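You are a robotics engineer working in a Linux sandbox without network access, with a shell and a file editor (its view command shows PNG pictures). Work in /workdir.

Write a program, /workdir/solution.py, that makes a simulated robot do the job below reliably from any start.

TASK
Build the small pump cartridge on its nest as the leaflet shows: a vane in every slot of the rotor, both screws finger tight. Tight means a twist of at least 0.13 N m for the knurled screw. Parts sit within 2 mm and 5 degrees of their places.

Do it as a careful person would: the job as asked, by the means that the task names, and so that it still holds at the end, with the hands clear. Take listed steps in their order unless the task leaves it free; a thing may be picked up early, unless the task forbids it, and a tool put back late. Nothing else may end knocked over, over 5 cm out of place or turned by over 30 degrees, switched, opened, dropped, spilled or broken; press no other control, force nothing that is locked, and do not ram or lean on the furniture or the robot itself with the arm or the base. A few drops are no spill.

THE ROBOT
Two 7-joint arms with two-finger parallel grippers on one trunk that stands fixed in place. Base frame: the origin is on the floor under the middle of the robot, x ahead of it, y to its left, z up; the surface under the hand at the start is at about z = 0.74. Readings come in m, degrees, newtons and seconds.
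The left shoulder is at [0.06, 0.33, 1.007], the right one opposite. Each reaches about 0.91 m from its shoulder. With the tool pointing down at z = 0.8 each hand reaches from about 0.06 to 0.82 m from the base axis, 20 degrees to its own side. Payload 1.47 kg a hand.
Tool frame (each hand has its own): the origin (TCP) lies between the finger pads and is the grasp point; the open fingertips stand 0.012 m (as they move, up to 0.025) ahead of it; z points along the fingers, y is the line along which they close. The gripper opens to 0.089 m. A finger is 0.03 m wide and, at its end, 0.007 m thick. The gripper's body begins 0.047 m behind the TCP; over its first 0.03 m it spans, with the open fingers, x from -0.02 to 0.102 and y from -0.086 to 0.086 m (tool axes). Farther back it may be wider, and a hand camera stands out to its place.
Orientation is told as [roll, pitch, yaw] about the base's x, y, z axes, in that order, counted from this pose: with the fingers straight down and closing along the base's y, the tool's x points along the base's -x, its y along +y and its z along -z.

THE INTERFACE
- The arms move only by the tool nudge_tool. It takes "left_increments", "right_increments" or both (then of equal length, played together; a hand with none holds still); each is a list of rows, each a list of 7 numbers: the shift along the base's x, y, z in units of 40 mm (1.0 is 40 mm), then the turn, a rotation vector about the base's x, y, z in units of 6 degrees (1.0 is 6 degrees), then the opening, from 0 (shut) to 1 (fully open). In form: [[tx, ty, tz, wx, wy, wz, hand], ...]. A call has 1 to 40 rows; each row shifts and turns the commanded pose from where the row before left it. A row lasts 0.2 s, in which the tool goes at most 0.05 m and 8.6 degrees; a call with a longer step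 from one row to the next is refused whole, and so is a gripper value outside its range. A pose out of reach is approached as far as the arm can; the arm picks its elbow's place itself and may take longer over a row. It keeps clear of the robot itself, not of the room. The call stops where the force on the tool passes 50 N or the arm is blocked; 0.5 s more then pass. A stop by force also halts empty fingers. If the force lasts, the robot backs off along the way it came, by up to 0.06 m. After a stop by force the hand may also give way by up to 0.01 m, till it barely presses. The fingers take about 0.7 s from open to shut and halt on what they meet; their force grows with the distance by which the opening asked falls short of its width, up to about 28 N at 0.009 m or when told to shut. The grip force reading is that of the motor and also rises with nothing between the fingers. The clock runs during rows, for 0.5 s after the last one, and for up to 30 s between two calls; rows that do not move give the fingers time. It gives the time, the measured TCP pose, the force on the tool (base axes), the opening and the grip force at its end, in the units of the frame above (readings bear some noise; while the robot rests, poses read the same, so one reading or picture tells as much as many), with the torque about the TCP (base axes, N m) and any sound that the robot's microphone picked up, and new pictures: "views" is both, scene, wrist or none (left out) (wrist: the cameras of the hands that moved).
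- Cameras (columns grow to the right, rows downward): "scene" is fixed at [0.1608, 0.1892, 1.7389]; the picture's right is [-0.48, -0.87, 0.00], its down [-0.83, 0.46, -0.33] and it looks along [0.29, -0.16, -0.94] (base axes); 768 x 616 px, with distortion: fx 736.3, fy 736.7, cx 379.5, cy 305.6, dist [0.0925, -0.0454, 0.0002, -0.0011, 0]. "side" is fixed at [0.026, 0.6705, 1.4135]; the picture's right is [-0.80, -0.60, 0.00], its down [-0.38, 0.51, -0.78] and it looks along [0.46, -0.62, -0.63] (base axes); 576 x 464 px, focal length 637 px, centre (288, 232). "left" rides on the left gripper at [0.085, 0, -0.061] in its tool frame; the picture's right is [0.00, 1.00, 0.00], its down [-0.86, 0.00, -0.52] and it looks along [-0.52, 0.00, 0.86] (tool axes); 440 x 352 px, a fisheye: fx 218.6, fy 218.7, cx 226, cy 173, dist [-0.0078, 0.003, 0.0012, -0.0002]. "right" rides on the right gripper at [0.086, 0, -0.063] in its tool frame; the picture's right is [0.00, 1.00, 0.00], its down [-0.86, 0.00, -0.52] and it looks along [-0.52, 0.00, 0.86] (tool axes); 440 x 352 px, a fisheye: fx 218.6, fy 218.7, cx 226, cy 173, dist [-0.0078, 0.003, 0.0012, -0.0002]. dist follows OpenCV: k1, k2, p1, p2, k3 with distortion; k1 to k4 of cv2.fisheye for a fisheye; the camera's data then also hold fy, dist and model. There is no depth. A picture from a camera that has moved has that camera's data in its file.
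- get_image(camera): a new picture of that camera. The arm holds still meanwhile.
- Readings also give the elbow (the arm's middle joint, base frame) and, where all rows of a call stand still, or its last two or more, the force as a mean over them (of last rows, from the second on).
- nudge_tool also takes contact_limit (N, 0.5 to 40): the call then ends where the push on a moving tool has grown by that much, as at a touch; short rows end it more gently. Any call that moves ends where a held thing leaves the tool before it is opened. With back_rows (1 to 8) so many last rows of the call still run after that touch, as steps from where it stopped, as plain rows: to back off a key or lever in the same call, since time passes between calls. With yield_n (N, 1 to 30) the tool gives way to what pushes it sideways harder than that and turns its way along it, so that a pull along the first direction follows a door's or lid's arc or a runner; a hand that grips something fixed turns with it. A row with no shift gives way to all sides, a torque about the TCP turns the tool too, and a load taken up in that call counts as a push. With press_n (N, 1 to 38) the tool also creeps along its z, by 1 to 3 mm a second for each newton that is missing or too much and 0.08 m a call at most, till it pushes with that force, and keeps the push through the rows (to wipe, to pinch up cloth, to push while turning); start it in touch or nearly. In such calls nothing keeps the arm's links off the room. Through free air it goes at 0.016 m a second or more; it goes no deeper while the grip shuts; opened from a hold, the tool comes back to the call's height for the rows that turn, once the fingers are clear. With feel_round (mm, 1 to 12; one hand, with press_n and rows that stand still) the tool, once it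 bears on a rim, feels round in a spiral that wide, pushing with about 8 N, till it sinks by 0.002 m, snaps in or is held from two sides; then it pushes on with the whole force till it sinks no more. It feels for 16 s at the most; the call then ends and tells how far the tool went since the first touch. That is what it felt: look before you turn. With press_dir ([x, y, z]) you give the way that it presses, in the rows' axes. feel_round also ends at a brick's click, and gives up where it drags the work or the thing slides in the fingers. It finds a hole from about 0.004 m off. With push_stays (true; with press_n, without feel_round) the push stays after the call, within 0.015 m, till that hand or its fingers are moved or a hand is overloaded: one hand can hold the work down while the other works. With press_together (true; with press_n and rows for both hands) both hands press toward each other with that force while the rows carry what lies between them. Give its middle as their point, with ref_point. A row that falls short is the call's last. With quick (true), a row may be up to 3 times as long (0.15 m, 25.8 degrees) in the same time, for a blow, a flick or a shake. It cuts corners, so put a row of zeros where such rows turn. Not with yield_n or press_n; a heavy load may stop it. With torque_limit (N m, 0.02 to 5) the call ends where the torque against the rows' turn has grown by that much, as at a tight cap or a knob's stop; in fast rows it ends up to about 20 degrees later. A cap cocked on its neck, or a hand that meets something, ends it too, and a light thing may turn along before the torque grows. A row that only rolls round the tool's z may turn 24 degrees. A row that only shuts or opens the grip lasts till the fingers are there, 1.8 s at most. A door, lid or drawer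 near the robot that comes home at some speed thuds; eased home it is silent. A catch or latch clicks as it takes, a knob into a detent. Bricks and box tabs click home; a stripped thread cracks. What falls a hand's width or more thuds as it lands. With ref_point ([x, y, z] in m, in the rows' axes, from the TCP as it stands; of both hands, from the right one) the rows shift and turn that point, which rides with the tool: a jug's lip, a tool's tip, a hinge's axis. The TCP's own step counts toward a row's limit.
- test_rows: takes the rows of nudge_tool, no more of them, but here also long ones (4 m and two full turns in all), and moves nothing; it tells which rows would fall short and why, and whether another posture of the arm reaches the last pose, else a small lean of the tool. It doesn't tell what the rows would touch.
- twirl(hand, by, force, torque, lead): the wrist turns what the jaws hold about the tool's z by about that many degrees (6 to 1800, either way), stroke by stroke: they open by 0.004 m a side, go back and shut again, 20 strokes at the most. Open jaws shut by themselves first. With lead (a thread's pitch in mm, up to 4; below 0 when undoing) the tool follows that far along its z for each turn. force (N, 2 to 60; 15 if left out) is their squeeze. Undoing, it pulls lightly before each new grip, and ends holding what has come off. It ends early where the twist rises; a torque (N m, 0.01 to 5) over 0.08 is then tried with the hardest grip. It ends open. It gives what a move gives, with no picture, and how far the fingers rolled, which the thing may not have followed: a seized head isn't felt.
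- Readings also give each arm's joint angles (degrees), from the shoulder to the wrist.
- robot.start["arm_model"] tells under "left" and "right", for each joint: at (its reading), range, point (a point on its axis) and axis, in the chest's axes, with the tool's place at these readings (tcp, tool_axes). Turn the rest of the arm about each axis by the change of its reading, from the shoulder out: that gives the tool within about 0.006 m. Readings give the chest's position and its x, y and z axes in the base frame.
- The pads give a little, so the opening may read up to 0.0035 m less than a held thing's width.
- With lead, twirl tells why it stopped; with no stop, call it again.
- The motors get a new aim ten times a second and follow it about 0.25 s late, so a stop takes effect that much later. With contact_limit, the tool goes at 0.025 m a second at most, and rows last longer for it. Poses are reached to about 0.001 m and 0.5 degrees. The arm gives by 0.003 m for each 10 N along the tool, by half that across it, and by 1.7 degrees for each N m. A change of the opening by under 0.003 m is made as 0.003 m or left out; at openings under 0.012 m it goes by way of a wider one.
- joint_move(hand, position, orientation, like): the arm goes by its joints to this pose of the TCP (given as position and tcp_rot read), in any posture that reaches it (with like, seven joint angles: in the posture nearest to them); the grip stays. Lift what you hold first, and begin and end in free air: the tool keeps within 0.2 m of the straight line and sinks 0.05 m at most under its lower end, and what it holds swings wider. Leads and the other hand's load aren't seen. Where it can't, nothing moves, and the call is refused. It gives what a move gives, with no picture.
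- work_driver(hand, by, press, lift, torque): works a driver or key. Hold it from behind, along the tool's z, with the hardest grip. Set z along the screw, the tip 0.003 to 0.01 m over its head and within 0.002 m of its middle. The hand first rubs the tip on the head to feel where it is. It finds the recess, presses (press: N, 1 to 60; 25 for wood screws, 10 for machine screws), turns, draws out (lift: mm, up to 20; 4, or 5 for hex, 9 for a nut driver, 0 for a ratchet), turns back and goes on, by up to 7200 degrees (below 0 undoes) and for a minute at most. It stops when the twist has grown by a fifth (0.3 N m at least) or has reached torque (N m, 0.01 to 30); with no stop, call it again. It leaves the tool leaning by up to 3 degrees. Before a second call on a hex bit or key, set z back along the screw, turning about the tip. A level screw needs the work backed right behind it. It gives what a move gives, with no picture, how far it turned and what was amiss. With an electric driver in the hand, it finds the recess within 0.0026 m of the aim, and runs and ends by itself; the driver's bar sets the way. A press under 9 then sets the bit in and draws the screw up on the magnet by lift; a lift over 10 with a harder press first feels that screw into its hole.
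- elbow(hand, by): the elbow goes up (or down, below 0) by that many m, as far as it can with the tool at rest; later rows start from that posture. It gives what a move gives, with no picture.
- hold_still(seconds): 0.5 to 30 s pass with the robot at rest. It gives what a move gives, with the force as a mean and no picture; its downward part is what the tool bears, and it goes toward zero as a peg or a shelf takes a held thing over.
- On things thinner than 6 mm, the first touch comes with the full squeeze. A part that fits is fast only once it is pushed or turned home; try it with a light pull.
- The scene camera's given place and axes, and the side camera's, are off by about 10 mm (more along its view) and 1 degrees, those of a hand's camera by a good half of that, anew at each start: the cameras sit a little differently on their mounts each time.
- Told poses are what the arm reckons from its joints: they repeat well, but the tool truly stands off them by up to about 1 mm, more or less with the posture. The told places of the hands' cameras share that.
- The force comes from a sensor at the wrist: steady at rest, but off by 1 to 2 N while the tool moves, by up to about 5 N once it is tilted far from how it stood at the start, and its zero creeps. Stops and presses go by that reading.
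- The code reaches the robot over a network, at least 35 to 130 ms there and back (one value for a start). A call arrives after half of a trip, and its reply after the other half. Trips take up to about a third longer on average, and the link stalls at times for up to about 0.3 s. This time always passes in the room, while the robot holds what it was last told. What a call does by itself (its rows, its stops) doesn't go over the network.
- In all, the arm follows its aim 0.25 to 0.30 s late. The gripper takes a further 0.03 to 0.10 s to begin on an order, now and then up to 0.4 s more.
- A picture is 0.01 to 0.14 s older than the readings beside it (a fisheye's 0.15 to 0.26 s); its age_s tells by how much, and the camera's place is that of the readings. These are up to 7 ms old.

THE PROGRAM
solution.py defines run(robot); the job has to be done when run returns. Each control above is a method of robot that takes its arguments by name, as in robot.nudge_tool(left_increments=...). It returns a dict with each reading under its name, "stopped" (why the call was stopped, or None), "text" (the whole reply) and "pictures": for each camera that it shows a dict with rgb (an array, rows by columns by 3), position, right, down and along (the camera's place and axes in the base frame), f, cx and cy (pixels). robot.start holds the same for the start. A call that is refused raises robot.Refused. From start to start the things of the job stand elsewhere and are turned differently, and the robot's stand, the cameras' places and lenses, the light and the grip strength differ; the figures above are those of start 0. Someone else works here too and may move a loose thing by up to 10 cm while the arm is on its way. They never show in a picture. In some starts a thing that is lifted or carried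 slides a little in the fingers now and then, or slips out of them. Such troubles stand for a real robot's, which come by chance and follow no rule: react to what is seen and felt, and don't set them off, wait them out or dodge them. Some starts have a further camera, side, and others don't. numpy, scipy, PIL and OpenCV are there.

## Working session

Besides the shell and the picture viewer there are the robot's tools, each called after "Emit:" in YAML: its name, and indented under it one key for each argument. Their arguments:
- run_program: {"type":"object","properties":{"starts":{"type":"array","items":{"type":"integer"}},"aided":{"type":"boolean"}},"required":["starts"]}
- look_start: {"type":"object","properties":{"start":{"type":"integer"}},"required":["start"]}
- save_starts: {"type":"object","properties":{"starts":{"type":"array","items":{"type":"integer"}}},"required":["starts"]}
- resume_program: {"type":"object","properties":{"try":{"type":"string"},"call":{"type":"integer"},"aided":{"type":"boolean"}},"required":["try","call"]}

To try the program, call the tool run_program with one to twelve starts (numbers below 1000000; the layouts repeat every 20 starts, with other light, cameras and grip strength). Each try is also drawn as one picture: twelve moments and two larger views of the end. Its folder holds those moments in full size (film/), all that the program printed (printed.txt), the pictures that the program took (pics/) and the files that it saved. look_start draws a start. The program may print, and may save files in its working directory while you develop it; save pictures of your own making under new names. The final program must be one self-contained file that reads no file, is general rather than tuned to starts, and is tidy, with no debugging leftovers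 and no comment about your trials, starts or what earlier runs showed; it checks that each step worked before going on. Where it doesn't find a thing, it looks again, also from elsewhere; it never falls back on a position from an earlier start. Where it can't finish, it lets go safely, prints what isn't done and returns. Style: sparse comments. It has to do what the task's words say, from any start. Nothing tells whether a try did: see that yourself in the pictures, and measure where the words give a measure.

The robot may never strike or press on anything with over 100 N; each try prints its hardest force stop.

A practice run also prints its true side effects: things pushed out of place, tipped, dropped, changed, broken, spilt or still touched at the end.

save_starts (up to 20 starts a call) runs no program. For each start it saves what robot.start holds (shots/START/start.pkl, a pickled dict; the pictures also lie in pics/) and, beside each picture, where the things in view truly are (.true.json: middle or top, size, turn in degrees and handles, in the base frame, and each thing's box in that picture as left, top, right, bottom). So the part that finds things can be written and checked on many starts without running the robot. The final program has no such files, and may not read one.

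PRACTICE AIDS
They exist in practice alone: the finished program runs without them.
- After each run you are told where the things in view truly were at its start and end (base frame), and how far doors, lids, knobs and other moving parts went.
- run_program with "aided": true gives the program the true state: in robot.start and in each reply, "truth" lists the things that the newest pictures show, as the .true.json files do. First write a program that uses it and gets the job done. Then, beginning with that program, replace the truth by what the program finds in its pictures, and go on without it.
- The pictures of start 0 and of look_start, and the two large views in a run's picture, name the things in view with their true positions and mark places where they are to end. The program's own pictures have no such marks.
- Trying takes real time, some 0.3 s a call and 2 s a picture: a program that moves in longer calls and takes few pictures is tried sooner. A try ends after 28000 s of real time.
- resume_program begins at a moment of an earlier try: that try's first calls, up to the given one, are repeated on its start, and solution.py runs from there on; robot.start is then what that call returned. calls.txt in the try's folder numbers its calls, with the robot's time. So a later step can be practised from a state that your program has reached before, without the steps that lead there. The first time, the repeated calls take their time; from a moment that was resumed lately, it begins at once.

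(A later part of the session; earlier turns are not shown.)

```bash
cd /workdir; cat src/b_vision.py
```

```text
# ---------------------------------------------------------------- pictures

class View:
    def __init__(self, picture, pose=None):
        u, _, vt = np.linalg.svd(np.column_stack([picture[k] for k in ("right", "down", "along")]))
        self.told = frame(1000 * np.asarray(picture["position"], float), u @ vt)
        self.pose = self.told if pose is None else pose
        self.focal = np.array([picture["f"], picture.get("fy", picture["f"])], float)
        self.centre = np.array([picture["cx"], picture["cy"]], float)
        self.lens = np.r_[np.asarray(picture.get("dist", []), float), np.zeros(5)]
        self.fisheye = picture.get("model") == "fisheye"
        rgb = np.asarray(picture["rgb"], np.float32)
        self.rgb = rgb * (160 / max(np.percentile(rgb, 70), 20)).astype(np.float32)
        self.usable = np.zeros(rgb.shape[:2], np.uint8)
        self.usable[4:-4, 4:-4] = 1
        if self.fisheye:
            rows, columns = np.indices(rgb.shape[:2])
            self.usable[np.hypot(columns - self.centre[0], rows - self.centre[1]) > self.focal[0]] = 0

    def pixels(self, local):
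        k = self.lens
        if self.fisheye:
            r = np.hypot(local[..., 0], local[..., 1]) + 1e-9
            t = np.arctan2(r, local[..., 2])
            t2 = t * t
            scale = t * (1 + t2 * (k[0] + t2 * (k[1] + t2 * (k[2] + t2 * k[3])))) / r
            return local[..., :2] * scale[..., None] * self.focal + self.centre
        x, y = (np.clip(local[..., i] / np.maximum(local[..., 2], 1), -1, 1) for i in (0, 1))
        r2 = x * x + y * y
        scale = 1 + r2 * (k[0] + r2 * (k[1] + r2 * k[4]))
        return self.centre + self.focal * np.stack([x * scale + 2 * k[2] * x * y + k[3] * (r2 + 2 * x * x),
                                                    y * scale + k[2] * (r2 + 2 * y * y) + 2 * k[3] * x * y], -1)

    def project(self, points):
        return self.pixels(apply(inverse(self.pose), points))

    def shows(self, pixels):
        limit = np.array(self.usable.shape[::-1]) - 1
        index = np.clip(np.round(pixels), 0, limit).astype(int)
        return self.usable[index[..., 1], index[..., 0]] > 0

    def sample(self, pixels, method=cv2.INTER_LINEAR):
        pixels = pixels.astype(np.float32)
        return cv2.remap(self.rgb, pixels[..., 0], pixels[..., 1], method, borderMode=cv2.BORDER_REPLICATE)

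    def mask(self, points, margin=2):
        hull = cv2.convexHull(np.round(self.project(points)).astype(np.int32))
        cv2.fillConvexPoly(self.usable, hull, 0)
        cv2.polylines(self.usable, [hull], True, 0, 2 * margin + 1)

    def plan(self, centre, z, half, step):
        """The picture laid on a level plane: columns run along x, rows along y."""
        x, y = np.meshgrid(*[centre[i] + step * np.arange(-half[i], half[i] + 1) for i in (0, 1)])
        pixels = self.project(np.stack([x, y, z + 0 * x], -1))
        return self.sample(pixels), self.shows(pixels)


def edge_field(picture, valid, soft=4.0):
    """Edge directions as doubled angles, so that it does not matter which side is the brighter."""
    picture = cv2.GaussianBlur(picture, (0, 0), 0.8)
    gx, gy = (cv2.Sobel(picture, cv2.CV_32F, *order) / 8 for order in ((1, 0), (0, 1)))
    field = np.dstack([(gx * gx - gy * gy).mean(2), 2 * (gx * gy).mean(2)])
    return field * (valid / (np.linalg.norm(field, axis=2) + soft * soft))[..., None].astype(np.float32)


def stamp(edges, half, step):
    kernel = np.zeros((2 * half + 1, 2 * half + 1, 2), np.float32)
    angle = 2 * np.arctan2(edges[:, 4], edges[:, 3])
    value = -np.stack([np.cos(angle), np.sin(angle)], 1)
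    at = edges[:, :2] / step + half
    low = np.floor(at).astype(int)
    for corner in itertools.product((0, 1), repeat=2):
        share = np.abs(1 - np.array(corner) - (at - low)).prod(1, keepdims=True)
        np.add.at(kernel, (low[:, 1] + corner[1], low[:, 0] + corner[0]), value * share)
    return kernel


def peaks(best, best_yaw, centre, step, z, gap, count):
    found = []
    for _ in range(count):
        row, column = np.unravel_index(best.argmax(), best.shape)
        x, y = np.array(centre[:2]) + step * (np.array([column, row]) - np.array(best.shape[::-1]) // 2)
        found.append((float(best[row, column]), flat(x, y, z, best_yaw[row, column])))
        cv2.circle(best, (int(column), int(row)), int(gap / step), -1.0, -1)
    return found


def search(view, shape, centre, reach, step, z=TABLE, yaws=None, count=1):
    """The best level poses of a shape within reach of a centre, each with its score."""
    half = int(shape.radius / step) + 2
    window = np.ceil(np.broadcast_to(reach, 2) / step).astype(int)
    if yaws is None:
        yaws = np.linspace(0, shape.period, int(math.radians(shape.period) * shape.radius / step / 2) + 1, False)
    layers = [(edge_field(*view.plan(centre, z + height, window + half, step)),
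               shape.edges[np.abs(shape.edges[:, 2] - height) < 1e-6])
              for height in np.unique(shape.edges[:, 2].round(6))]
    scores = np.array([sum(cv2.matchTemplate(field, stamp(moved(flat(yaw=yaw), edges), half, step), cv2.TM_CCORR)
                           for field, edges in layers) for yaw in yaws]) / len(shape.edges)
    return peaks(scores.max(0), np.asarray(yaws)[scores.argmax(0)], centre, step, z, 0.6 * shape.radius, count)


def search_blue(view, sides, height, centre, reach, step=2.5, count=2):
    """The best poses of a blue block that stands free on the bench."""
    margin = 10.0
    half = int((np.hypot(*sides) + 1.5 * margin) / step) + 1
    window = np.ceil(np.broadcast_to(reach, 2) / step).astype(int)
    picture, valid = view.plan(centre, TABLE + 0.7 * height, window + half, step)
    blueness = (picture[..., 2] - picture[..., 0]) / (picture[..., 2] + picture[..., 0] + 20)
    blue = (np.clip((blueness - np.median(blueness[valid]) - 0.08) / 0.1, 0, 1) * valid).astype(np.float32)
    x, y = step * (np.indices((2 * half + 1,) * 2)[::-1] - half)
    yaws, scores = np.arange(0, 180, 3.0), []
    for yaw in yaws:
        c, s = polar(1, yaw)[:2]
        outside = np.maximum(np.abs(c * x + s * y) - sides[0], np.abs(c * y - s * x) - sides[1])
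        inner, border = outside < 0, (outside > 2) & (outside < margin)
        kernel = inner / inner.sum() - border / border.sum()
        scores.append(cv2.matchTemplate(blue, kernel.astype(np.float32), cv2.TM_CCORR))
    scores = np.array(scores)
    return peaks(scores.max(0), yaws[scores.argmax(0)], centre, step, TABLE, 60, count)


def trace(view, edges, radius):
    """For edges in the camera's frame: the nearest edge in the picture, its normal and a weight."""
    at = view.pixels(edges[:, :3])
    along = view.pixels(edges[:, :3] + 0.05 * edges[:, 3:]) - at
    along /= np.linalg.norm(along, axis=1, keepdims=True) + 1e-12
    normal = np.stack([along[:, 1], -along[:, 0]], 1)
    steps = np.arange(-radius - 1, radius + 1.01, 0.25)
    across = at[:, None] + steps[None, :, None] * normal[:, None]
    profile = sum(view.sample(across + k * along[:, None], cv2.INTER_CUBIC) for k in (-0.8, 0, 0.8)) / 3
    slope = np.sqrt(((profile[:, 4:] - profile[:, :-4]) ** 2).mean(2))
    steps = steps[2:-2]
    crest = np.zeros(slope.shape, bool)
    crest[:, 1:-1] = (slope[:, 1:-1] >= slope[:, 2:]) & (slope[:, 1:-1] >= slope[:, :-2])
    merit = crest * np.sqrt(slope) * np.exp(-0.5 * (steps / (0.9 * radius)) ** 2)
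    rows, best = np.arange(len(at)), np.clip(merit.argmax(1), 1, len(steps) - 2)
    before, peak, after = (slope[rows, best + k] for k in (-1, 0, 1))
    offset = steps[best] + 0.25 * np.clip(0.5 * (before - after) / (before - 2 * peak + after - 1e-9), -1, 1)
    weight = crest[rows, best] * np.clip((peak - 3) / 12, 0, 1)
    return at + offset[:, None] * normal, normal, weight


def refine(sights, spread, radii, start=None):
    """Fits parameters (zero expected, within spread) so that shapes meet the edges in pictures.

    A sight is (view, shape, function from the parameters to the shape's pose in the camera's frame).
    Returns the parameters and the share of the visible edges that were met."""
    spread = np.asarray(spread, float)
    x = np.zeros(len(spread)) if start is None else np.array(start, float)
    share = 0.0
    for radius in radii:
        jacobians, misses, weights = [], [], []
        for view, shape, locate in sights:
            pose = locate(x)
            edges = shape.seen_from(inverse(pose)[:3, 3])
            edges = edges[view.shows(view.pixels(apply(pose, edges[:, :3])))]
            if len(edges) < 3:
                continue
            target, normal, weight = trace(view, moved(pose, edges), radius)
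            miss = [((view.pixels(apply(p, edges[:, :3])) - target) * normal).sum(1)
                    for p in [pose] + [locate(x + 1e-3 * unit) for unit in np.eye(len(x))]]
            jacobians.append((np.array(miss[1:]) - miss[0]).T / 1e-3)
            misses.append(miss[0])
            weights.append(weight)
        if not misses:
            return x, 0.0
        jacobian, miss, weight = np.vstack(jacobians), np.concatenate(misses), np.concatenate(weights)
        change = np.zeros(len(x))
        for _ in range(6):
            trust = weight / (1 + ((miss + jacobian @ change) / (0.3 * radius)) ** 2)
            change = -np.linalg.solve(jacobian.T @ (jacobian * trust[:, None]) + np.diag(spread ** -2.0),
                                      jacobian.T @ (trust * miss) + x / spread ** 2)
        x = x + change
        share = float(np.mean((np.abs(miss + jacobian @ change) < 0.7) & (weight > 0.15)))
    return x, share


def fit(view, shape, guess, spread, radii=(4, 3, 2, 1.5, 1.5)):
    """The pose of one shape near a guess; spread is (x, y, z, roll, pitch, yaw) in the shape's frame."""
    local = inverse(view.pose) @ guess
    x, share = refine([(view, shape, lambda x: local @ twist(x))], spread, radii)
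    return guess @ twist(x), share
```

```bash
cd /workdir; cat src/c_arm.py; cat src/d_things.py
```

```text
# ---------------------------------------------------------------- the arms
# A hand's frame has its origin at the TCP, z up the fingers, y along the closing line, the camera at -x.

OPEN = 88.8
REACH = 648.5
HIGH = TABLE + 190


class Trouble(Exception):
    pass


class Slipped(Trouble):
    pass


def fingertip(width):
    """How far the fingertips stand below the TCP."""
    return float(np.interp(width, (0, 9, 22, 44, 66, 78, 89), (24.3, 24.8, 24.8, 23.3, 19.5, 16.2, 12.0)))


def block(x, y, z, counts=(2, 2, 2)):
    return np.array(list(itertools.product(*[np.linspace(*span, n) for span, n in zip((x, y, z), counts)])))


def hand_boxes(width, tip=None):
    tip, half = -(tip or fingertip(width)), width / 2
    return [((-x, x), (s * half, s * (half + y)), z) for s in (-1, 1)
            for x, y, z in ((15, 7, (tip, tip + 20)), (16, 13, (tip + 17, tip + 45)), (18, 43, (tip + 38, 50)))]


def hand_points(width, opening):
    """The underside of a hand that shuts from an opening to a width."""
    boxes = hand_boxes(width)[::3] + hand_boxes(opening) + [((-106, -60), (-22, 22), (44, 0)), ((-60, 40), (-48, 48), (47, 0))]
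    points = []
    for x, y, z in boxes:
        step = 3 if z[0] < 0 else 7
        points.append(block(x, y, z, [int(abs(b - a) / step) + 2 for a, b in (x, y)] + [1]))
    return np.vstack(points)


def split(pose):
    """A rotation as a lean (rotation vector) after a yaw."""
    axis = np.cross(UP, pose[:3, 2])
    lean = axis / (np.linalg.norm(axis) + 1e-12) * lean_of(pose)
    return lean, yaw_of(turn(-lean) @ pose[:3, :3])


class Arm:
    def __init__(self, robot, side):
        self.robot, self.side = robot, side
        self.sign = 1 if side == "left" else -1
        chest = 1000 * np.array(robot.start["chest position"])
        self.shoulder = chest + 1000 * np.array(robot.start["arm_model"][side]["point"][0])
        self.read(robot.start)
        self.mount = inverse(self.pose) @ View(robot.start["pictures"][side]).told
        self.opening = min(self.width, OPEN)
        self.aim, self.readings = self.pose, 1
        self.load, self.grasped, self.nest = None, 0.0, None

    def read(self, reply):
        def value(name):
            return np.array(reply[f"{self.side}_{name}"], float)
        self.pose = frame(1000 * value("position"), Rotation.from_euler("xyz", value("tcp_rot"), degrees=True).as_matrix())
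        self.force, self.torque = value("wrist_force"), value("wrist_torque")
        self.width, self.joints = 1000 * float(value("gripper_width")), value("joint angles")
        self.reply = reply
        return reply

    def heading(self, pose):
        return bearing(pose[:3, 3] - self.shoulder)

    def winding(self, pose):
        """The turn of the last joint from its stop, 0 to 360."""
        return (self.sign * (split(pose)[1] - self.heading(pose))) % 360

    def slack(self, pose):
        """How much farther the arm could stretch at this pose."""
        offset = apply(pose, (0, 0, 247)) - self.shoulder
        along = offset @ pose[:3, 2]
        return REACH - math.hypot(along, np.linalg.norm(offset - along * pose[:3, 2]) - 76)

    def reaches(self, pose, slack=12):
        return self.slack(pose) > slack and 20 < self.winding(pose) < 335

    def rows_to(self, goals, speed, spin=8.2):
        rows, pose = [], self.aim
        wound = self.joints[6] + 180 + wrap(self.winding(pose) - self.joints[6] - 180)
        for goal in goals:
            (lean, yaw), (goal_lean, goal_yaw) = split(pose), split(goal)
            swing = self.sign * (self.winding(goal) - wound) + self.heading(goal) - self.heading(pose)
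            if abs(wrap(goal_yaw - yaw)) < 10 and abs(swing) > 180 and abs(wrap(wound)) < 15:
                swing = wrap(goal_yaw - yaw)
            wound += self.sign * (swing - self.heading(goal) + self.heading(pose))
            shift = goal[:3, 3] - pose[:3, 3]
            length = max(np.linalg.norm(shift) / speed, math.hypot(swing, np.linalg.norm(goal_lean - lean)) / spin)
            sizes = np.ones(max(1, math.ceil(length)))
            if length > 1:
                sizes = np.r_[0.5, np.ones(math.ceil(length) - 1), 0.5]
            start, previous = pose[:3, 3], pose
            for part in np.cumsum(sizes) / sizes.sum():
                pose = frame(start + part * shift, turn(lean + part * (goal_lean - lean)) @ turn((0, 0, yaw + part * swing)))
                spun = Rotation.from_matrix(pose[:3, :3] @ previous[:3, :3].T).as_rotvec(degrees=True)
                rows.append([*(pose[:3, 3] - previous[:3, 3]) / 40, *spun / 6, self.opening / OPEN])
                previous = pose
        return rows

    def still(self, count):
        return [[0, 0, 0, 0, 0, 0, self.opening / OPEN]] * count

    def send(self, rows, **options):
        """Plays rows and keeps track of the commanded pose, round which the joints' steps scatter the true one."""
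        for first in range(0, len(rows), 40):
            part = np.array(rows[first:first + 40], float)
            self.read(self.robot.nudge_tool(**{f"{self.side}_increments": part.tolist()}, **options))
            stopped, path = self.reply["stopped"], [self.aim]
            for row in np.repeat(part / 10, 10, axis=0):
                path.append(frame(path[-1][:3, 3] + 40 * row[:3], turn(6 * row[3:6]) @ path[-1][:3, :3]))
            self.aim = min(path, key=lambda pose: sum(self.miss(pose))) if stopped else path[-1]
            distance, angle = self.miss(self.aim)
            if distance > 2.5 and "contact_limit" not in options or angle > 1.5 or "press_n" in options \
                    or "measured" in (stopped or ""):
                self.aim, self.readings = self.pose, 1
            elif np.abs(part[:, :6]).sum() > 0.05 and not options:
                self.readings = min(self.readings + 1, 5)
                self.aim = self.aim @ twist(untwist(inverse(self.aim) @ self.pose) / self.readings)
            if self.load and ("left the tool" in (stopped or "") or self.width < 0.6 * self.grasped):
                raise Slipped(f"the {self.load.name} slipped out of the fingers")
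            if stopped:
                return stopped

    def go(self, *goals, speed=40, rest=0, **options):
        return self.send(self.rows_to(goals, speed) + self.still(rest), **options)

    def twisted(self):
        return abs(self.joints[0] + self.sign * self.heading(self.pose)) > 50

    def swing(self, goal):
        """Goes high over a goal by the joints, and arrives with the elbow up."""
        if self.aim[2, 3] < HIGH - 5:
            self.rise(HIGH - self.aim[2, 3], 25 if self.load else 40)
        goal = shifted(goal, UP * max(0, HIGH - goal[2, 3]))
        while self.slack(goal) < 10:
            goal = shifted(goal, -polar(5, self.heading(goal)))
        like = [-self.sign * self.heading(goal), 0, 0, 100, 0, 20, self.winding(goal) - 180]
        try:
            self.read(self.robot.joint_move(hand=self.side, position=(goal[:3, 3] / 1000).tolist(), like=like,
                                            orientation=Rotation.from_matrix(goal[:3, :3]).as_euler("xyz", True).tolist()))
            self.aim, self.readings = self.pose, 1
            log("swing", self.side, self.joints.round(), self.miss(goal)[0].round(1))
        except self.robot.Refused as refusal:
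            log("STOP refused", refusal)
            self.go(goal)

    def miss(self, goal):
        error = untwist(inverse(self.pose) @ goal)
        return np.linalg.norm(error[:3]), np.linalg.norm(error[3:])

    def settle(self, goal, tolerance=0.35):
        """Tries aims close to the goal until the hand stands over it."""
        nudge = np.zeros(3)
        for attempt in range(6):
            error = (goal[:3, 3] - self.pose[:3, 3]) * (1, 1, 0)
            if np.linalg.norm(error) < tolerance + 0.04 * attempt:
                break
            nudge = 0.6 * (nudge + error)
            self.go(shifted(goal, nudge + UP * 0.4 * (attempt % 3)), speed=10, rest=1)

    def rise(self, by, speed=8, rest=1):
        self.go(shifted(self.aim, UP * by), speed=speed, rest=rest)

    def push(self, goal, speed=2, limit=6):
        """Goes down to a goal, giving way sideways, until it is there or gets no farther."""
        rest, stalls = self.force, 0
        while stalls < 2:
            height = self.pose[2, 3]
            if not self.go(goal, speed=speed, contact_limit=limit):
                return True
            log("   push", (self.pose[:3, 3] - goal[:3, 3]), self.force - rest, self.torque)
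            goal = shifted(goal, 0.12 * (self.force - rest) * (1, 1, 0))
            stalls = stalls + 1 if height - self.pose[2, 3] < 0.6 else 0
            if self.pose[2, 3] - goal[2, 3] < 2.5:
                break
        return False

    def lower(self, height, speed=2, limit=6):
        return self.push(shifted(self.aim, UP * (height - self.aim[2, 3])), speed, limit)

    def feel(self, width):
        self.send(self.still(3), press_n=8, feel_round=width, press_dir=[0, 0, -1])

    def grip(self, opening, rest=1):
        self.opening = float(np.clip(opening, 0, OPEN))
        self.send(self.still(1 + rest))

    def twirl(self, by, torque):
        self.read(self.robot.twirl(hand=self.side, by=by, force=15, torque=torque, lead=math.copysign(1.0, by)))
        self.aim, self.readings, self.opening = self.pose, 1, self.width
        return self.reply["stopped"]

    def look(self):
        view = View(self.robot.get_image(camera=self.side)["pictures"][self.side], self.pose @ self.mount)
        view.hand = self.pose
        for box in hand_boxes(self.width):
            view.mask(apply(self.pose, block(*box)), 1)
        view.mask(apply(self.pose, block((-40, 40), (-50, 50), (46, 55), (2, 5, 2))))
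        return view


# ---------------------------------------------------------------- the things on the bench

class Kind:
    """bodies are upright rounded boxes (half x, half y, radius, top). A part is gripped across width, at one of
    the closing directions and offsets along the pads, with the fingertips at height tip."""

    def __init__(self, name, shape, bodies, width=0, opening=0, tip=0, closings=(), offsets=(0,)):
        self.name, self.shape, self.bodies = name, shape, bodies
        self.width, self.opening, self.tip, self.closings, self.offsets = width, opening, tip, closings, offsets
        self.height = max(body[3] for body in bodies)


ANY = range(0, 180, 10)
KINDS = {kind.name: kind for kind in (
    Kind("nest", NEST, [(63, 43, 7, 13), (0, 0, 43.7, 27.5), (0, 0, 7.5, 63.4)]),
    Kind("vane tray", VANE_TRAY, [(38, 88, 0, 12.8)]),
    Kind("pin tray", PIN_TRAY, [(78, 25, 0, 22.6)]),
    Kind("plate", PLATE, [(0, 0, RIM, 21.1)], 83, OPEN, 11.5, range(30, 151, 10)),
    Kind("dowel", DOWEL, [(0, 0, 3, 53)], 6, 18, 26, ANY),
    Kind("ring", RING, [(0, 0, RIM, 24)], 83, OPEN, 3, ANY),
    Kind("rotor", ROTOR, [(0, 0, 26.5, 24)], 53, 65, 11, range(0, 180, 36)),
    Kind("vane", VANE, [(5.5, 2, 0, 24)], 4, 14, 10.5, (90,), (-9.5, 0, 9.5)),
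    Kind("cover", COVER, [(0, 0, RIM, 12.1), (0, 0, 18.9, 26.1)], 37.8, 50, 14.1, ANY),
    Kind("screw", SCREW, [(0, 0, 9.3, 70.7)], 18.5, 30, 54, ANY))}
PLATE_TOP, RING_TOP, SCREW_TOP = 40.0, 64.0, 106.3
TIGHT = 0.2
VANE_CIRCLE, SLOT_ROOT, RING_BORE = 21.3, 15.25, (30.8, 27.7)


class Thing:
    def __init__(self, name, local=np.eye(4), parent=None):
        self.kind, self.name, self.local, self.parent = KINDS[name], name, local, parent

    @property
    def pose(self):
        return self.local if self.parent is None else self.parent.pose @ self.local

    def put(self, pose, parent=None):
        self.local, self.parent = pose if parent is None else inverse(parent.pose) @ pose, parent

    def posts(self):
        pose = self.pose
        return [(*pose[:2, 3], math.radians(yaw_of(pose)), x, y, radius, pose[2, 3] + top)
                for x, y, radius, top in self.kind.bodies]

    def underside(self):
        radius = sum(self.kind.bodies[0][:3])
        return np.vstack([arc(share * radius, 0, 16)[:, :3] for share in (0.3, 0.65, 1)])


class Seat:
    """A place for a part, in the frame of its host. The part meets the host at entry over that place,
    and the fingertips have to stay above floor."""

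    def __init__(self, host, local, entry, floor=TABLE):
        self.host, self.local, self.entry, self.floor = host, local, entry, floor

    @property
    def pose(self):
        return self.local if self.host is None else self.host.pose @ self.local


def gaps(points, posts):
    """For every point and post: how far the point is beside the post, and how far above it."""
    dx, dy = (points[:, None, i] - posts[:, i] for i in (0, 1))
    c, s = np.cos(posts[:, 2]), np.sin(posts[:, 2])
    u, v = np.abs(c * dx + s * dy) - posts[:, 3], np.abs(c * dy - s * dx) - posts[:, 4]
    return np.hypot(np.maximum(u, 0), np.maximum(v, 0)) - posts[:, 5], points[:, None, 2] - posts[:, 6]


def clearance(points, posts):
    """The least gap; heights count threefold, since they are better known."""
    near = np.hypot(*(posts[:, :2] - points[:, :2].mean(0)).T) < 130 + posts[:, 3:6].sum(1)
    beside, above = gaps(points, posts[near & (posts[:, 6] > points[:, 2].min() - 5)])
    return min(np.maximum(beside, 3 * above).min(initial=20), 3 * (points[:, 2].min() - TABLE))


def grasp_pose(kind, yaw, offset, tilt):
    lift = 8 * math.sin(math.radians(abs(tilt)))
    return (flat(0, 0, kind.tip + lift, yaw) @ frame((offset, 0, 0), turn((0, tilt, 0)))
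            @ flat(z=fingertip(kind.width)))


def lowest_finger(hand, width):
    return apply(hand, [(x, 0, -fingertip(width)) for x in (-15, 15)])[:, 2].min()


def centred(part, local):
    """A part's pose in the hand after the fingers have brought it to their middle."""
    lean, yaw = split(local)
    if part.name == "vane":
        yaw -= wrap(yaw, 180)
    return frame(local[:3, 3] * (1, 0, 1), turn(lean * (0, 1, 0)) @ turn((0, 0, yaw)))
```

```bash
cd /workdir; cat src/e_cell.py
```

```text
# ---------------------------------------------------------------- the cell

TRAYS = {"vane tray": ((38, 88), 13), "pin tray": ((78, 25), 23)}
BENCH_CENTRE, BENCH_REACH = (570, 70), (280, 500)
LEVEL = (0.05, 0.02, 0.02)


def near_yaw(pose, like, period):
    return flat(*pose[:3, 3], yaw_of(like) + wrap(yaw_of(pose) - yaw_of(like), period))


class Cell:
    def __init__(self, robot):
        self.robot = robot
        self.arms = [Arm(robot, "left"), Arm(robot, "right")]
        self.large = [Thing(name) for name in ("nest", "plate", "ring", "rotor", "cover", "vane tray", "pin tray")]
        self.nest, self.plate, self.ring, self.rotor, self.cover, self.vane_tray, self.pin_tray = self.large
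        self.vanes = [Thing("vane", pocket, self.vane_tray) for pocket in VANE_POCKETS]
        self.dowels = [Thing("dowel", pocket, self.pin_tray) for pocket in DOWEL_POCKETS]
        self.screws = [Thing("screw", pocket, self.pin_tray) for pocket in SCREW_POCKETS]
        self.things = self.large + self.vanes + self.dowels + self.screws
        self.active, self.inspected, self.fitted, self.origin = None, [], [], None

    # ------------------------------------------------------------ getting about

    def posts(self, *without):
        return np.array([post for thing in self.things if thing not in without and thing.parent not in self.arms
                         for post in thing.posts()])

    def park(self, arm):
        arm.swing(flat(arm.shoulder[0] + 190, arm.shoulder[1] + arm.sign * 290, 1000, 180))
        if arm is self.active:
            self.active = None

    def use(self, arm):
        if self.active not in (None, arm):
            self.park(self.active)
        self.active = arm
        if arm.nest is not None:
            self.nest.put(arm.nest)

    def travel(self, arm, goal, opening=None):
        if not arm.load and (arm.twisted() or arm.aim[2, 3] > HIGH + 50):
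            arm.swing(goal)
        for _ in range(2):
            if self.cross(arm, goal, opening):
                return
            log("STOP short", arm.miss(goal), arm.joints)
            arm.swing(goal)
        raise Trouble(f"the {arm.side} hand did not get where it was sent")

    def cross(self, arm, goal, opening):
        """Up, across clear of everything, and down."""
        points = hand_points(*sorted((arm.width, opening or arm.width)))[::3]
        if arm.load:
            points = np.vstack([points, apply(arm.load.local, arm.load.underside())])
        posts, pose, height = self.posts(), arm.aim, min(arm.aim[2, 3], goal[2, 3])
        for row in np.array(arm.rows_to([goal], 12)):
            pose = frame(pose[:3, 3] + 40 * row[:3], turn(6 * row[3:6]) @ pose[:3, :3])
            at = apply(pose, points)
            beside, above = gaps(at, posts)
            lowest = min(above[beside < 22].min(initial=1e3), at[:, 2].min() - TABLE - 26)
            height = max(height, pose[2, 3] + (18 if arm.load else 10) - lowest)
        first, last = (shifted(p, UP * max(0, height - p[2, 3])) for p in (arm.aim, goal))
        rows = arm.rows_to([first, last, goal], 25 if arm.load else 40)
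        if opening:
            for row in rows[len(arm.rows_to([first], 40)):]:
                row[6] = opening / OPEN
            arm.opening = opening
        stopped = arm.send(rows + arm.still(3))
        if not stopped and max(arm.miss(goal)) > 2:
            stopped = arm.go(goal, speed=20, rest=3)
        return not stopped and max(arm.miss(goal)) < 2.5

    # ------------------------------------------------------------ looking

    def survey(self):
        view = View(self.robot.get_image(camera="scene")["pictures"]["scene"])
        options = [search_blue(view, *TRAYS[thing.name], BENCH_CENTRE, BENCH_REACH) if thing.name in TRAYS
                   else search(view, thing.kind.shape, BENCH_CENTRE, BENCH_REACH, 1.6, count=4) for thing in self.large]
        best = max((choice for choice in itertools.product(*options)
                    if all(apart(a[1], b[1]) > 45 for a, b in itertools.combinations(choice, 2))),
                   key=lambda choice: sum(score for score, _ in choice))
        for thing, (_, pose) in zip(self.large, best):
            thing.put(pose)
        self.orient_pin_tray(view)
        log([(t.name, round(s, 2), t.pose[:2, 3].round().tolist(), round(yaw_of(t.pose))) for t, (s, p) in zip(self.large, best)])

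    def orient_pin_tray(self, view):
        """The end with the black screw heads is the darker one."""
        def brightness(pose):
            heads = np.vstack([apply(pose @ pocket, arc(4, 70, 8)[:, :3]) for pocket in SCREW_POCKETS])
            return view.sample(view.project(heads)[None]).max(2).mean()
        log("pin tray ends", brightness(self.pin_tray.pose), brightness(self.pin_tray.pose @ flat(yaw=180)))
        self.pin_tray.put(min((self.pin_tray.pose @ flat(yaw=yaw) for yaw in (0, 180)), key=brightness))

    def calibrate(self, arm):
        """Finds how the hand's camera sits on its mount, and the nest, from looks all round it."""
        self.use(arm)
        nest = self.nest.pose
        views, seen = [], []
        for winding, height, back, aside in ((180, 160, 30, 0), (270, 120, 0, 50), (330, 140, 0, -40), (225, 110, 0, -50),
                                             (130, 110, 10, 50), (80, 120, 60, 0), (35, 130, 0, 0)):
            heading = arm.heading(nest)
            spot = flat(*nest[:2, 3], TABLE + height, heading) @ flat(-back, aside)
            while arm.slack(spot) < 25:
                spot = shifted(spot, -polar(5, heading))
            spot = flat(*spot[:3, 3], arm.heading(spot) + arm.sign * winding)
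            if arm.aim[2, 3] > HIGH + 50:
                arm.swing(spot)
            arm.go(spot, rest=3)
            view = arm.look()
            _, guess = max((search(view, NEST, nest[:2, 3], 50, 1.4, TABLE + dz, yaw_of(nest) + np.arange(-8, 9, 2))[0]
                            for dz in range(-28, 29, 4)), key=lambda f: f[0])
            pose, share = fit(view, NEST, guess, (5, 5, 5, 1, 1, 2))
            if share > 0.45:
                views.append(view)
                seen.append(pose)
        if len(views) < 4:
            raise Trouble(f"the {arm.side} camera does not find the nest")
        nest = flat(*np.mean([pose[:2, 3] for pose in seen], 0), TABLE, yaw_of(seen[0]))

        def locate(x, k):
            wobble = twist(x[9 + 6 * k:15 + 6 * k]) if len(x) > 9 else np.eye(4)
            return inverse(views[k].hand @ wobble @ arm.mount @ twist(x[:6])) @ nest @ flat(x[6], x[7], 0, x[8])

        def misfit(x):
            return np.concatenate([0.02 * x[:6]] + [untwist(inverse(locate(x, k)) @ inverse(view.pose) @ pose)
                                                    for k, (view, pose) in enumerate(zip(views, seen))])

        start = np.r_[least_squares(misfit, np.zeros(9), loss="soft_l1").x, np.zeros(6 * len(views))]
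        x, share = refine([(view, NEST, lambda x, k=k: locate(x, k)) for k, view in enumerate(views)],
                          [30] * 3 + [3] * 3 + [30, 30, 10] + ([0.5] * 3 + [0.12] * 3) * len(views), (3, 2, 1.5, 1.5), start)
        arm.mount = arm.mount @ twist(x[:6])
        arm.nest = nest @ flat(x[6], x[7], 0, x[8])
        correction = arm.nest[:3, 3] - self.nest.pose[:3, 3]
        for thing in self.large:
            thing.put(shifted(thing.pose, correction))
        self.nest.put(arm.nest)
        log("mount", x[:6], "nest", untwist(self.nest.pose)[[0, 1, 5]], round(share, 2), x[9:].reshape(-1, 6).std(0))

    def measure(self, view, thing, leeway=1.0, turning=2.0):
        """Corrects the pose of a thing that is about where it is thought to be."""
        radii = (2, 1.5, 1.5) if leeway < 1 else (3, 2, 1.5, 1.5) if leeway < 2 else (4, 3, 2, 1.5, 1.5)
        pose, share = fit(view, thing.kind.shape, thing.pose, (leeway, leeway, *LEVEL, turning), radii)
        log("measure", thing.name, round(share, 2), untwist(inverse(thing.pose) @ pose)[[0, 1, 5]], untwist(inverse(self.nest.pose) @ pose)[[0, 1, 5]] if thing in self.fitted else "")
        if share > 0.45:
            thing.put(near_yaw(shifted(pose, UP * (thing.pose[2, 3] - pose[2, 3])), pose, 360), thing.parent)
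        return share > 0.45

    def locate(self, view, thing, reach, centre=None):
        """Finds a large thing that stands on the bench."""
        centre, shape = thing.pose[:2, 3] if centre is None else centre, thing.kind.shape
        guesses = (search_blue(view, *TRAYS[thing.name], centre, reach, count=1) if thing.name in TRAYS
                   else search(view, shape, centre, reach, 1.0 if reach < 60 else 1.3, count=3))
        fits = [fit(view, shape, guess, (3, 3, *LEVEL, 3)) for _, guess in guesses
                if all(apart(guess, other.pose) > 30 for other in self.large if other is not thing)]
        pose, share = max(fits, key=lambda f: f[1], default=(thing.pose, 0))
        pose = near_yaw(shifted(pose, UP * (TABLE - pose[2, 3])), thing.pose, shape.period)
        log("locate", thing.name, [round(g[0], 2) for g in guesses], [round(f[1], 2) for f in fits], untwist(inverse(thing.pose) @ pose)[[0, 1, 5]])
        if share > 0.5:
            thing.put(pose)
        return share > 0.5

    def overlook(self, pose, winding=180, height=140, beyond=45):
        """A look from above with a hand's camera."""
        arm = max(self.arms, key=lambda arm: min(arm.slack(pose), 40) + (arm is self.active))
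        self.use(arm)
        heading = arm.heading(pose)
        spot = flat(*pose[:2, 3], TABLE + height, heading + arm.sign * winding) @ flat(beyond)
        while arm.slack(spot) < 20:
            spot = shifted(spot, -polar(5, heading))
        self.travel(arm, spot, OPEN)
        return arm.look()

    def inspect(self, thing):
        """Looks for a large thing round its last place, from several sides if need be, then all over the bench."""
        for winding in (180, 90, 270):
            if self.locate(self.overlook(thing.pose, winding), thing, 130):
                self.inspected.append(thing)
                return
        raise Trouble(f"the {thing.name} is not to be seen")

    def spot(self, view, part):
        if part in self.large:
            return self.locate(view, part, 40)
        if not self.measure(view, part.parent, 3, 3):
            return False
        self.measure(view, part, 0.7)
        return True

    def in_hand(self, view, part):
        if part not in self.large:
            return
        local = inverse(view.pose) @ view.hand @ flat(*part.local[:3, 3] + UP * part.kind.height / 2)
        rest = flat(z=-part.kind.height / 2) @ frame(rotation=part.local[:3, :3])
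        sights = [(view, part.kind.shape, lambda x: local @ twist(x) @ rest)]
        x, share = max((refine(sights, (0.04, 1, 4, 0.3, 2, 3), (4, 3, 2, 1.5, 1.5), (0, 0, -drop, 0, 0, 0))
                        for drop in (0, 3, 6, 9, 12)), key=lambda f: f[1])
        if share > 0.4:
            part.local = inverse(view.hand) @ view.pose @ local @ twist(x) @ rest
        log("held", part.name, round(share, 2), x, "y", part.local[1, 3].round(2))

    # ------------------------------------------------------------ handling

    def seats(self, part):
        """The free places for a part."""
        yaw = yaw_of(self.plate.local)
        if part is self.plate:
            return [Seat(self.nest, flat(0, 0, PLATE_TOP - 21.1, half), 45) for half in (0, 180)]
        if part is self.ring:
            return [Seat(self.nest, flat(0, 0, PLATE_TOP, yaw + half), 44) for half in (0, 180)]
        if part is self.cover:
            return [Seat(self.nest, flat(0, 0, RING_TOP, yaw + half), 20) for half in (0, 180)]
        if part is self.rotor:
            return [Seat(self.nest, flat(0, 0, PLATE_TOP, slot), 24, TABLE + RING_TOP) for slot in range(0, 360, 36)]
        if part.name == "vane":
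            seats = [Seat(self.rotor, flat(*polar(VANE_CIRCLE, slot), slot + half), 24, TABLE + RING_TOP)
                     for slot in range(0, 360, 36) for half in (0, 180)]
        else:
            host, angles, z, entry = ((self.plate, DOWEL_ANGLES, 12.1, 9) if part.name == "dowel"
                                      else (self.cover, SCREW_ANGLES, -24, 36))
            seats = [Seat(host, flat(*polar(HOLE_CIRCLE, angle)[:2], z, spin), entry)
                     for angle in angles for spin in range(0, 360, 30)]
        return [seat for seat in seats
                if all(apart(seat.pose, other.pose) > 6 for other in self.fitted if other.name == part.name)]

    def plan(self, part, seats):
        """The best arm, grasp and seat for a part."""
        kind, posts = part.kind, self.posts(part)
        points = hand_points(kind.width, kind.opening)
        wall = max(thing.pose[0, 3] for thing in self.large) + 50
        best = (math.inf, None)
        for tilt, closing, half, offset in itertools.product((0, 6, -6, 12, -12, 18, -18, 25, -25), kind.closings,
                                                             (90, -90), kind.offsets):
            if abs(tilt) > best[0]:
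                break
            grasp = grasp_pose(kind, closing + half, offset, tilt)
            pick = part.pose @ grasp
            arms = [arm for arm in self.arms if arm.reaches(pick) and arm.reaches(shifted(pick, UP * 80), 4)]
            if not arms:
                continue
            at_pick = apply(pick, points)
            room = clearance(at_pick, posts)
            if room < 1:
                continue
            cost = abs(tilt) + 40 / room + 0.2 * abs(offset)
            cost += 0.3 * max(0, (at_pick[:, 0] - 0.45 * (at_pick[:, 2] - TABLE)).max() - wall)
            for seat in seats:
                place = seat.pose @ grasp
                place = shifted(place, UP * max(0, seat.floor + 2 - lowest_finger(place, kind.width)))
                able = [arm for arm in arms if arm.reaches(place) and arm.reaches(shifted(place, UP * 60), 4)]
                if not able or cost > best[0]:
                    continue
                space = clearance(apply(place, points), posts)
                for arm in able if space > 1 else ():
                    total = (cost + 20 / space + 60 / min(arm.slack(pick), arm.slack(place)) + 2 * (arm is not self.active)
                             + abs(arm.winding(pick) - arm.winding(place)) / 120)
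                    if seat.host is self.rotor:
                        total += self.slot_span(seat.pose)[1] - RING_BORE[1]
                    if total < best[0]:
                        best = (total, (arm, grasp, seat))
                        log_note = (arm.side, round(float(total), 1), closing + half, offset, tilt, round(float(room), 1), round(float(space), 1), round(arm.winding(pick)), round(arm.winding(place)))
        if best[1] is None:
            raise Trouble(f"no hand can bring the {part.name} to its place")
        log("plan", part.name, log_note)
        return best[1]

    def slot_span(self, pose):
        """From the rotor's middle through a vane's place: the direction, and how far it is to the ring."""
        way = polar(1, bearing(pose[:3, 3] - self.rotor.pose[:3, 3]))
        bore = inverse(self.ring.pose @ flat(yaw=135))
        start, step = apply(bore, self.rotor.pose[:3, 3])[:2] / RING_BORE, (bore[:3, :3] @ way)[:2] / RING_BORE
        return way, max(np.roots([step @ step, 2 * start @ step, start @ start - 1]).real)

    def pick(self, part):
        kind = part.kind
        if part.parent and part.parent not in self.inspected:
            self.inspect(part.parent)
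        for _ in range(4):
            arm, grasp, seat = self.plan(part, self.seats(part))
            self.use(arm)
            before = part.pose
            self.travel(arm, shifted(part.pose @ grasp, UP * (kind.height - kind.tip + 25)), kind.opening)
            if not self.spot(arm.look(), part):
                self.inspect(part.parent or part)
                continue
            change = untwist(inverse(before) @ part.pose)
            if np.linalg.norm(change[:3]) < 6 and abs(change[5]) < 6:
                break
        else:
            raise Trouble(f"the {part.name} is not where it was seen")
        goal = part.pose @ grasp
        over = shifted(goal, UP * (kind.height - kind.tip + 5))
        arm.go(over, speed=15, rest=1)
        if kind.opening - kind.width < 8:
            arm.settle(over, 0.5)
        if not arm.push(goal, 3, 4) and arm.pose[2, 3] > goal[2, 3] + 2.5:
            raise Trouble(f"the fingers met something at the {part.name}")
        arm.grip(0, 2)
        log("grip", round(arm.width, 1), arm.force, untwist(inverse(goal) @ arm.pose))
        if not max(kind.width - 3.5, 2) < arm.width < kind.width + 2:
            arm.grip(kind.opening)
            raise Trouble(f"the {part.name} is not in the fingers")
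        self.origin = Seat(part.parent, part.local, part.parent.kind.height - 5 if part.parent else 0)
        part.local, part.parent = centred(part, inverse(arm.pose) @ part.pose), arm
        arm.load, arm.grasped = part, arm.width
        arm.rise(self.origin.entry + 12, 6, 2)
        if part in self.large:
            self.in_hand(arm.look(), part)
        return arm, seat

    def mouth(self, view, part, seat):
        """Where a part has to be aimed, going by a fresh look at what takes it."""
        if seat.host not in (None, self.nest):
            self.measure(view, seat.host)
        pose = seat.pose
        if seat.floor > TABLE:
            self.measure(view, self.ring)
            if part is self.rotor:
                return flat(*self.ring.pose[:2, 3], pose[2, 3], yaw_of(pose))
            way, span = self.slot_span(pose)
            return shifted(pose, way * (min((SLOT_ROOT + span) / 2, VANE_CIRCLE + 0.8) - VANE_CIRCLE))
        return pose

    def gauge(self, arm, part, seat):
        """Touches the flat beside a hole, to learn how far the part hangs out of the fingers."""
        beside = shifted(seat.pose, UP * seat.entry + 0.3 * (seat.host.pose - seat.pose)[:3, 3] * (1, 1, 0))
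        arm.go(shifted(beside, UP * 14) @ inverse(part.local), speed=10)
        arm.push(shifted(beside, -UP * 4) @ inverse(part.local), 1.5, 4)
        log("gauge", part.pose[2, 3] - beside[2, 3])
        part.put(shifted(part.pose, UP * (beside[2, 3] - 0.3 - part.pose[2, 3])), arm)
        arm.rise(6)

    def insert(self, arm, part, seat):
        """Brings a held part into its seat, as deep as the fingers can go."""
        def hand(pose, height):
            return shifted(pose, UP * height) @ inverse(part.local)

        self.travel(arm, hand(seat.pose, seat.entry + 14))
        for attempt in range(4):
            view = arm.look()
            self.in_hand(view, part)
            mouth = self.mouth(view, part, seat)
            if seat.host is self.plate:
                self.gauge(arm, part, seat)
            depth = max(seat.floor + 1 - lowest_finger(hand(mouth, 0), arm.width), 0)
            end = hand(mouth, depth or 3)[2, 3]
            leeway = 12 if part.name == "screw" or seat.host in (None, self.pin_tray) else 2.5
            over = hand(mouth, seat.entry + 2)
            if arm.push(over, 3, 4):
                arm.settle(over)
            log("over", untwist(inverse(mouth) @ part.pose)[[0, 1, 2, 5]], arm.force)
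            if part is self.rotor and arm.push(hand(mouth, seat.entry - 2), 1, 9):
                mouth = seat.pose
            if arm.push(hand(mouth, max(seat.entry - 5, depth or 3)), 1, 9):
                arm.lower(end, 2, 8)
            log("down", attempt, untwist(inverse(mouth) @ part.pose)[[0, 1, 2, 5]], arm.force)
            if attempt and arm.pose[2, 3] > end + leeway:
                arm.feel(2 + attempt)
                log("felt", untwist(inverse(mouth) @ part.pose)[[0, 1, 2, 5]], arm.force)
            if arm.pose[2, 3] < end + leeway:
                break
            arm.rise(hand(mouth, seat.entry + 14)[2, 3] - arm.pose[2, 3], 6, 0)
            arm.go(hand(seat.pose, seat.entry + 14), speed=6, rest=3)
        else:
            raise Trouble(f"the {part.name} does not go in")
        if seat.host is self.rotor:
            self.root_vane(arm, part)
        elif seat.host is self.nest and part is not self.rotor and not attempt:
            arm.settle(hand(seat.pose, part.pose[2, 3] - seat.pose[2, 3]))
        if not depth:
            arm.lower(hand(mouth, -2)[2, 3], 1.5, 5)
        log("seated", untwist(inverse(seat.pose) @ part.pose)[[0, 1, 2, 5]], arm.force)

    def root_vane(self, arm, vane):
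        """Turns the rotor true by the vane, and slides the vane to the root of its slot."""
        middle = flat(*self.rotor.pose[:2, 3])
        way = self.slot_span(vane.pose)[0]
        error = wrap(bearing(way) - yaw_of(self.nest.pose), 36)
        if abs(error) > 1.5:
            steps = [middle @ flat(yaw=-error * share) @ inverse(middle) for share in (0.25, 0.5, 0.75, 1)]
            arm.go(*[step @ arm.aim for step in steps], speed=1.5, contact_limit=8)
            self.rotor.put(middle @ flat(yaw=-wrap(yaw_of(self.rotor.local), 36)) @ inverse(middle) @ self.rotor.pose, self.nest)
            log("turned", error, arm.force)
            way = self.slot_span(vane.pose)[0]
        if self.slot_span(vane.pose)[1] > VANE_CIRCLE + 7:
            log("root from", apart(vane.pose, self.rotor.pose), "camera outside" if arm.pose[:3, 0] @ way < 0 else "camera inside")
            arm.go(shifted(arm.aim, -5 * way), speed=0.7, contact_limit=3)
            log("root at", apart(vane.pose, self.rotor.pose), arm.force @ way)

    def release(self, arm, part, seat):
        kind = part.kind
        arm.load = None
        arm.grip(kind.opening, 2)
        part.local, part.parent = seat.local, seat.host
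        if seat.floor > TABLE:
            arm.grip(0)
            if arm.width > 2:
                log("stuck", arm.width)
                arm.grip(kind.opening)
                arm.rise(kind.height - kind.tip + 4)
                arm.grip(0)
                arm.lower(arm.pose[2, 3] - lowest_finger(arm.pose, 0) + seat.floor - 2, 1.5, 10)
                if lowest_finger(arm.pose, 0) > seat.floor + 2:
                    raise Trouble(f"the {part.name} sticks out")
            arm.opening = kind.opening
        arm.rise(kind.height - kind.tip + 25, 10, 3)

    def verify(self, arm, part):
        if part.name in ("vane", "screw"):
            return
        view, seat = arm.look(), part.pose
        if part is self.rotor:
            part.put(search(view, ROTOR, seat[:2, 3], 1, 0.7, seat[2, 3], yaw_of(seat) + np.arange(-18, 18, 2))[0][1], self.nest)
        if not self.measure(view, part) and part in self.large or apart(part.pose, seat) > 2.5:
            raise Trouble(f"the {part.name} does not sit right")
        if part.name == "dowel":
            self.measure(view, self.plate)

    def fit_part(self, part):
        arm, seat = self.pick(part)
        self.insert(arm, part, seat)
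        self.release(arm, part, seat)
        self.fitted.append(part)
        self.verify(arm, part)
        log("truth", told_truth(self.robot, part.pose))

    def put_back(self, arm):
        part = arm.load
        self.insert(arm, part, self.origin)
        self.release(arm, part, self.origin)

    def build(self, part):
        for _ in range(5):
            try:
                return self.fit_part(part)
            except Slipped as trouble:
                log("TROUBLE", trouble)
                self.find_dropped(self.active, part)
            except Trouble as trouble:
                log("TROUBLE", trouble)
                if part in self.fitted:
                    raise
                if self.active.load:
                    self.put_back(self.active)
        raise Trouble(f"the {part.name} could not be fitted")

    def tighten(self, screw):
        arm = max(self.arms, key=lambda arm: min(arm.slack(shifted(screw.pose, UP * 100)), 25) + (arm is self.active))
        self.use(arm)
        kind = screw.kind

        def hand(tip):
            return flat(*screw.pose[:2, 3], TABLE + tip + fingertip(kind.width), arm.heading(screw.pose) + 180)

        def twirl(by, tip):
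            self.travel(arm, hand(SCREW_TOP + 16), kind.opening)
            if not arm.push(hand(tip), 3, 4):
                raise Trouble("the fingers met something at a screw")
            stopped = arm.twirl(by, TIGHT)
            log("twirl", arm.reply["fingers rolled"], stopped)
            arm.rise(20, 10)
            return stopped

        for _ in range(5):
            if twirl(1080, SCREW_TOP - 8.5):
                break
        self.travel(arm, hand(SCREW_TOP + 14), 0.001)
        arm.go(hand(SCREW_TOP - 5), speed=1, contact_limit=3)
        log("head top", arm.pose[2, 3] - fingertip(0) - TABLE)
        arm.rise(12)

    def find_dropped(self, arm, part):
        arm.load = None
        arm.send(arm.still(10))
        part.put(flat(*part.pose[:2, 3], TABLE, yaw_of(part.pose)))
        log("dropped at", arm.pose[:3, 3], [t for t in arm.reply.get("truth", []) if t["name"].endswith(part.name)])
        if part not in self.large:
            for winding in (180, 90, 270):
                self.overlook(part.pose, winding)
            log("fell", [(t["centre"], t["yaw"], t["tilt"]) for t in self.robot.hold_still(seconds=1).get("truth", []) if t["tilt"] > 8])
            self.park(self.active)
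            self.robot.get_image(camera="scene")
            part.put(flat(0, 0, 0))
            raise Trouble(f"a {part.name} fell")
        self.inspect(part)
```

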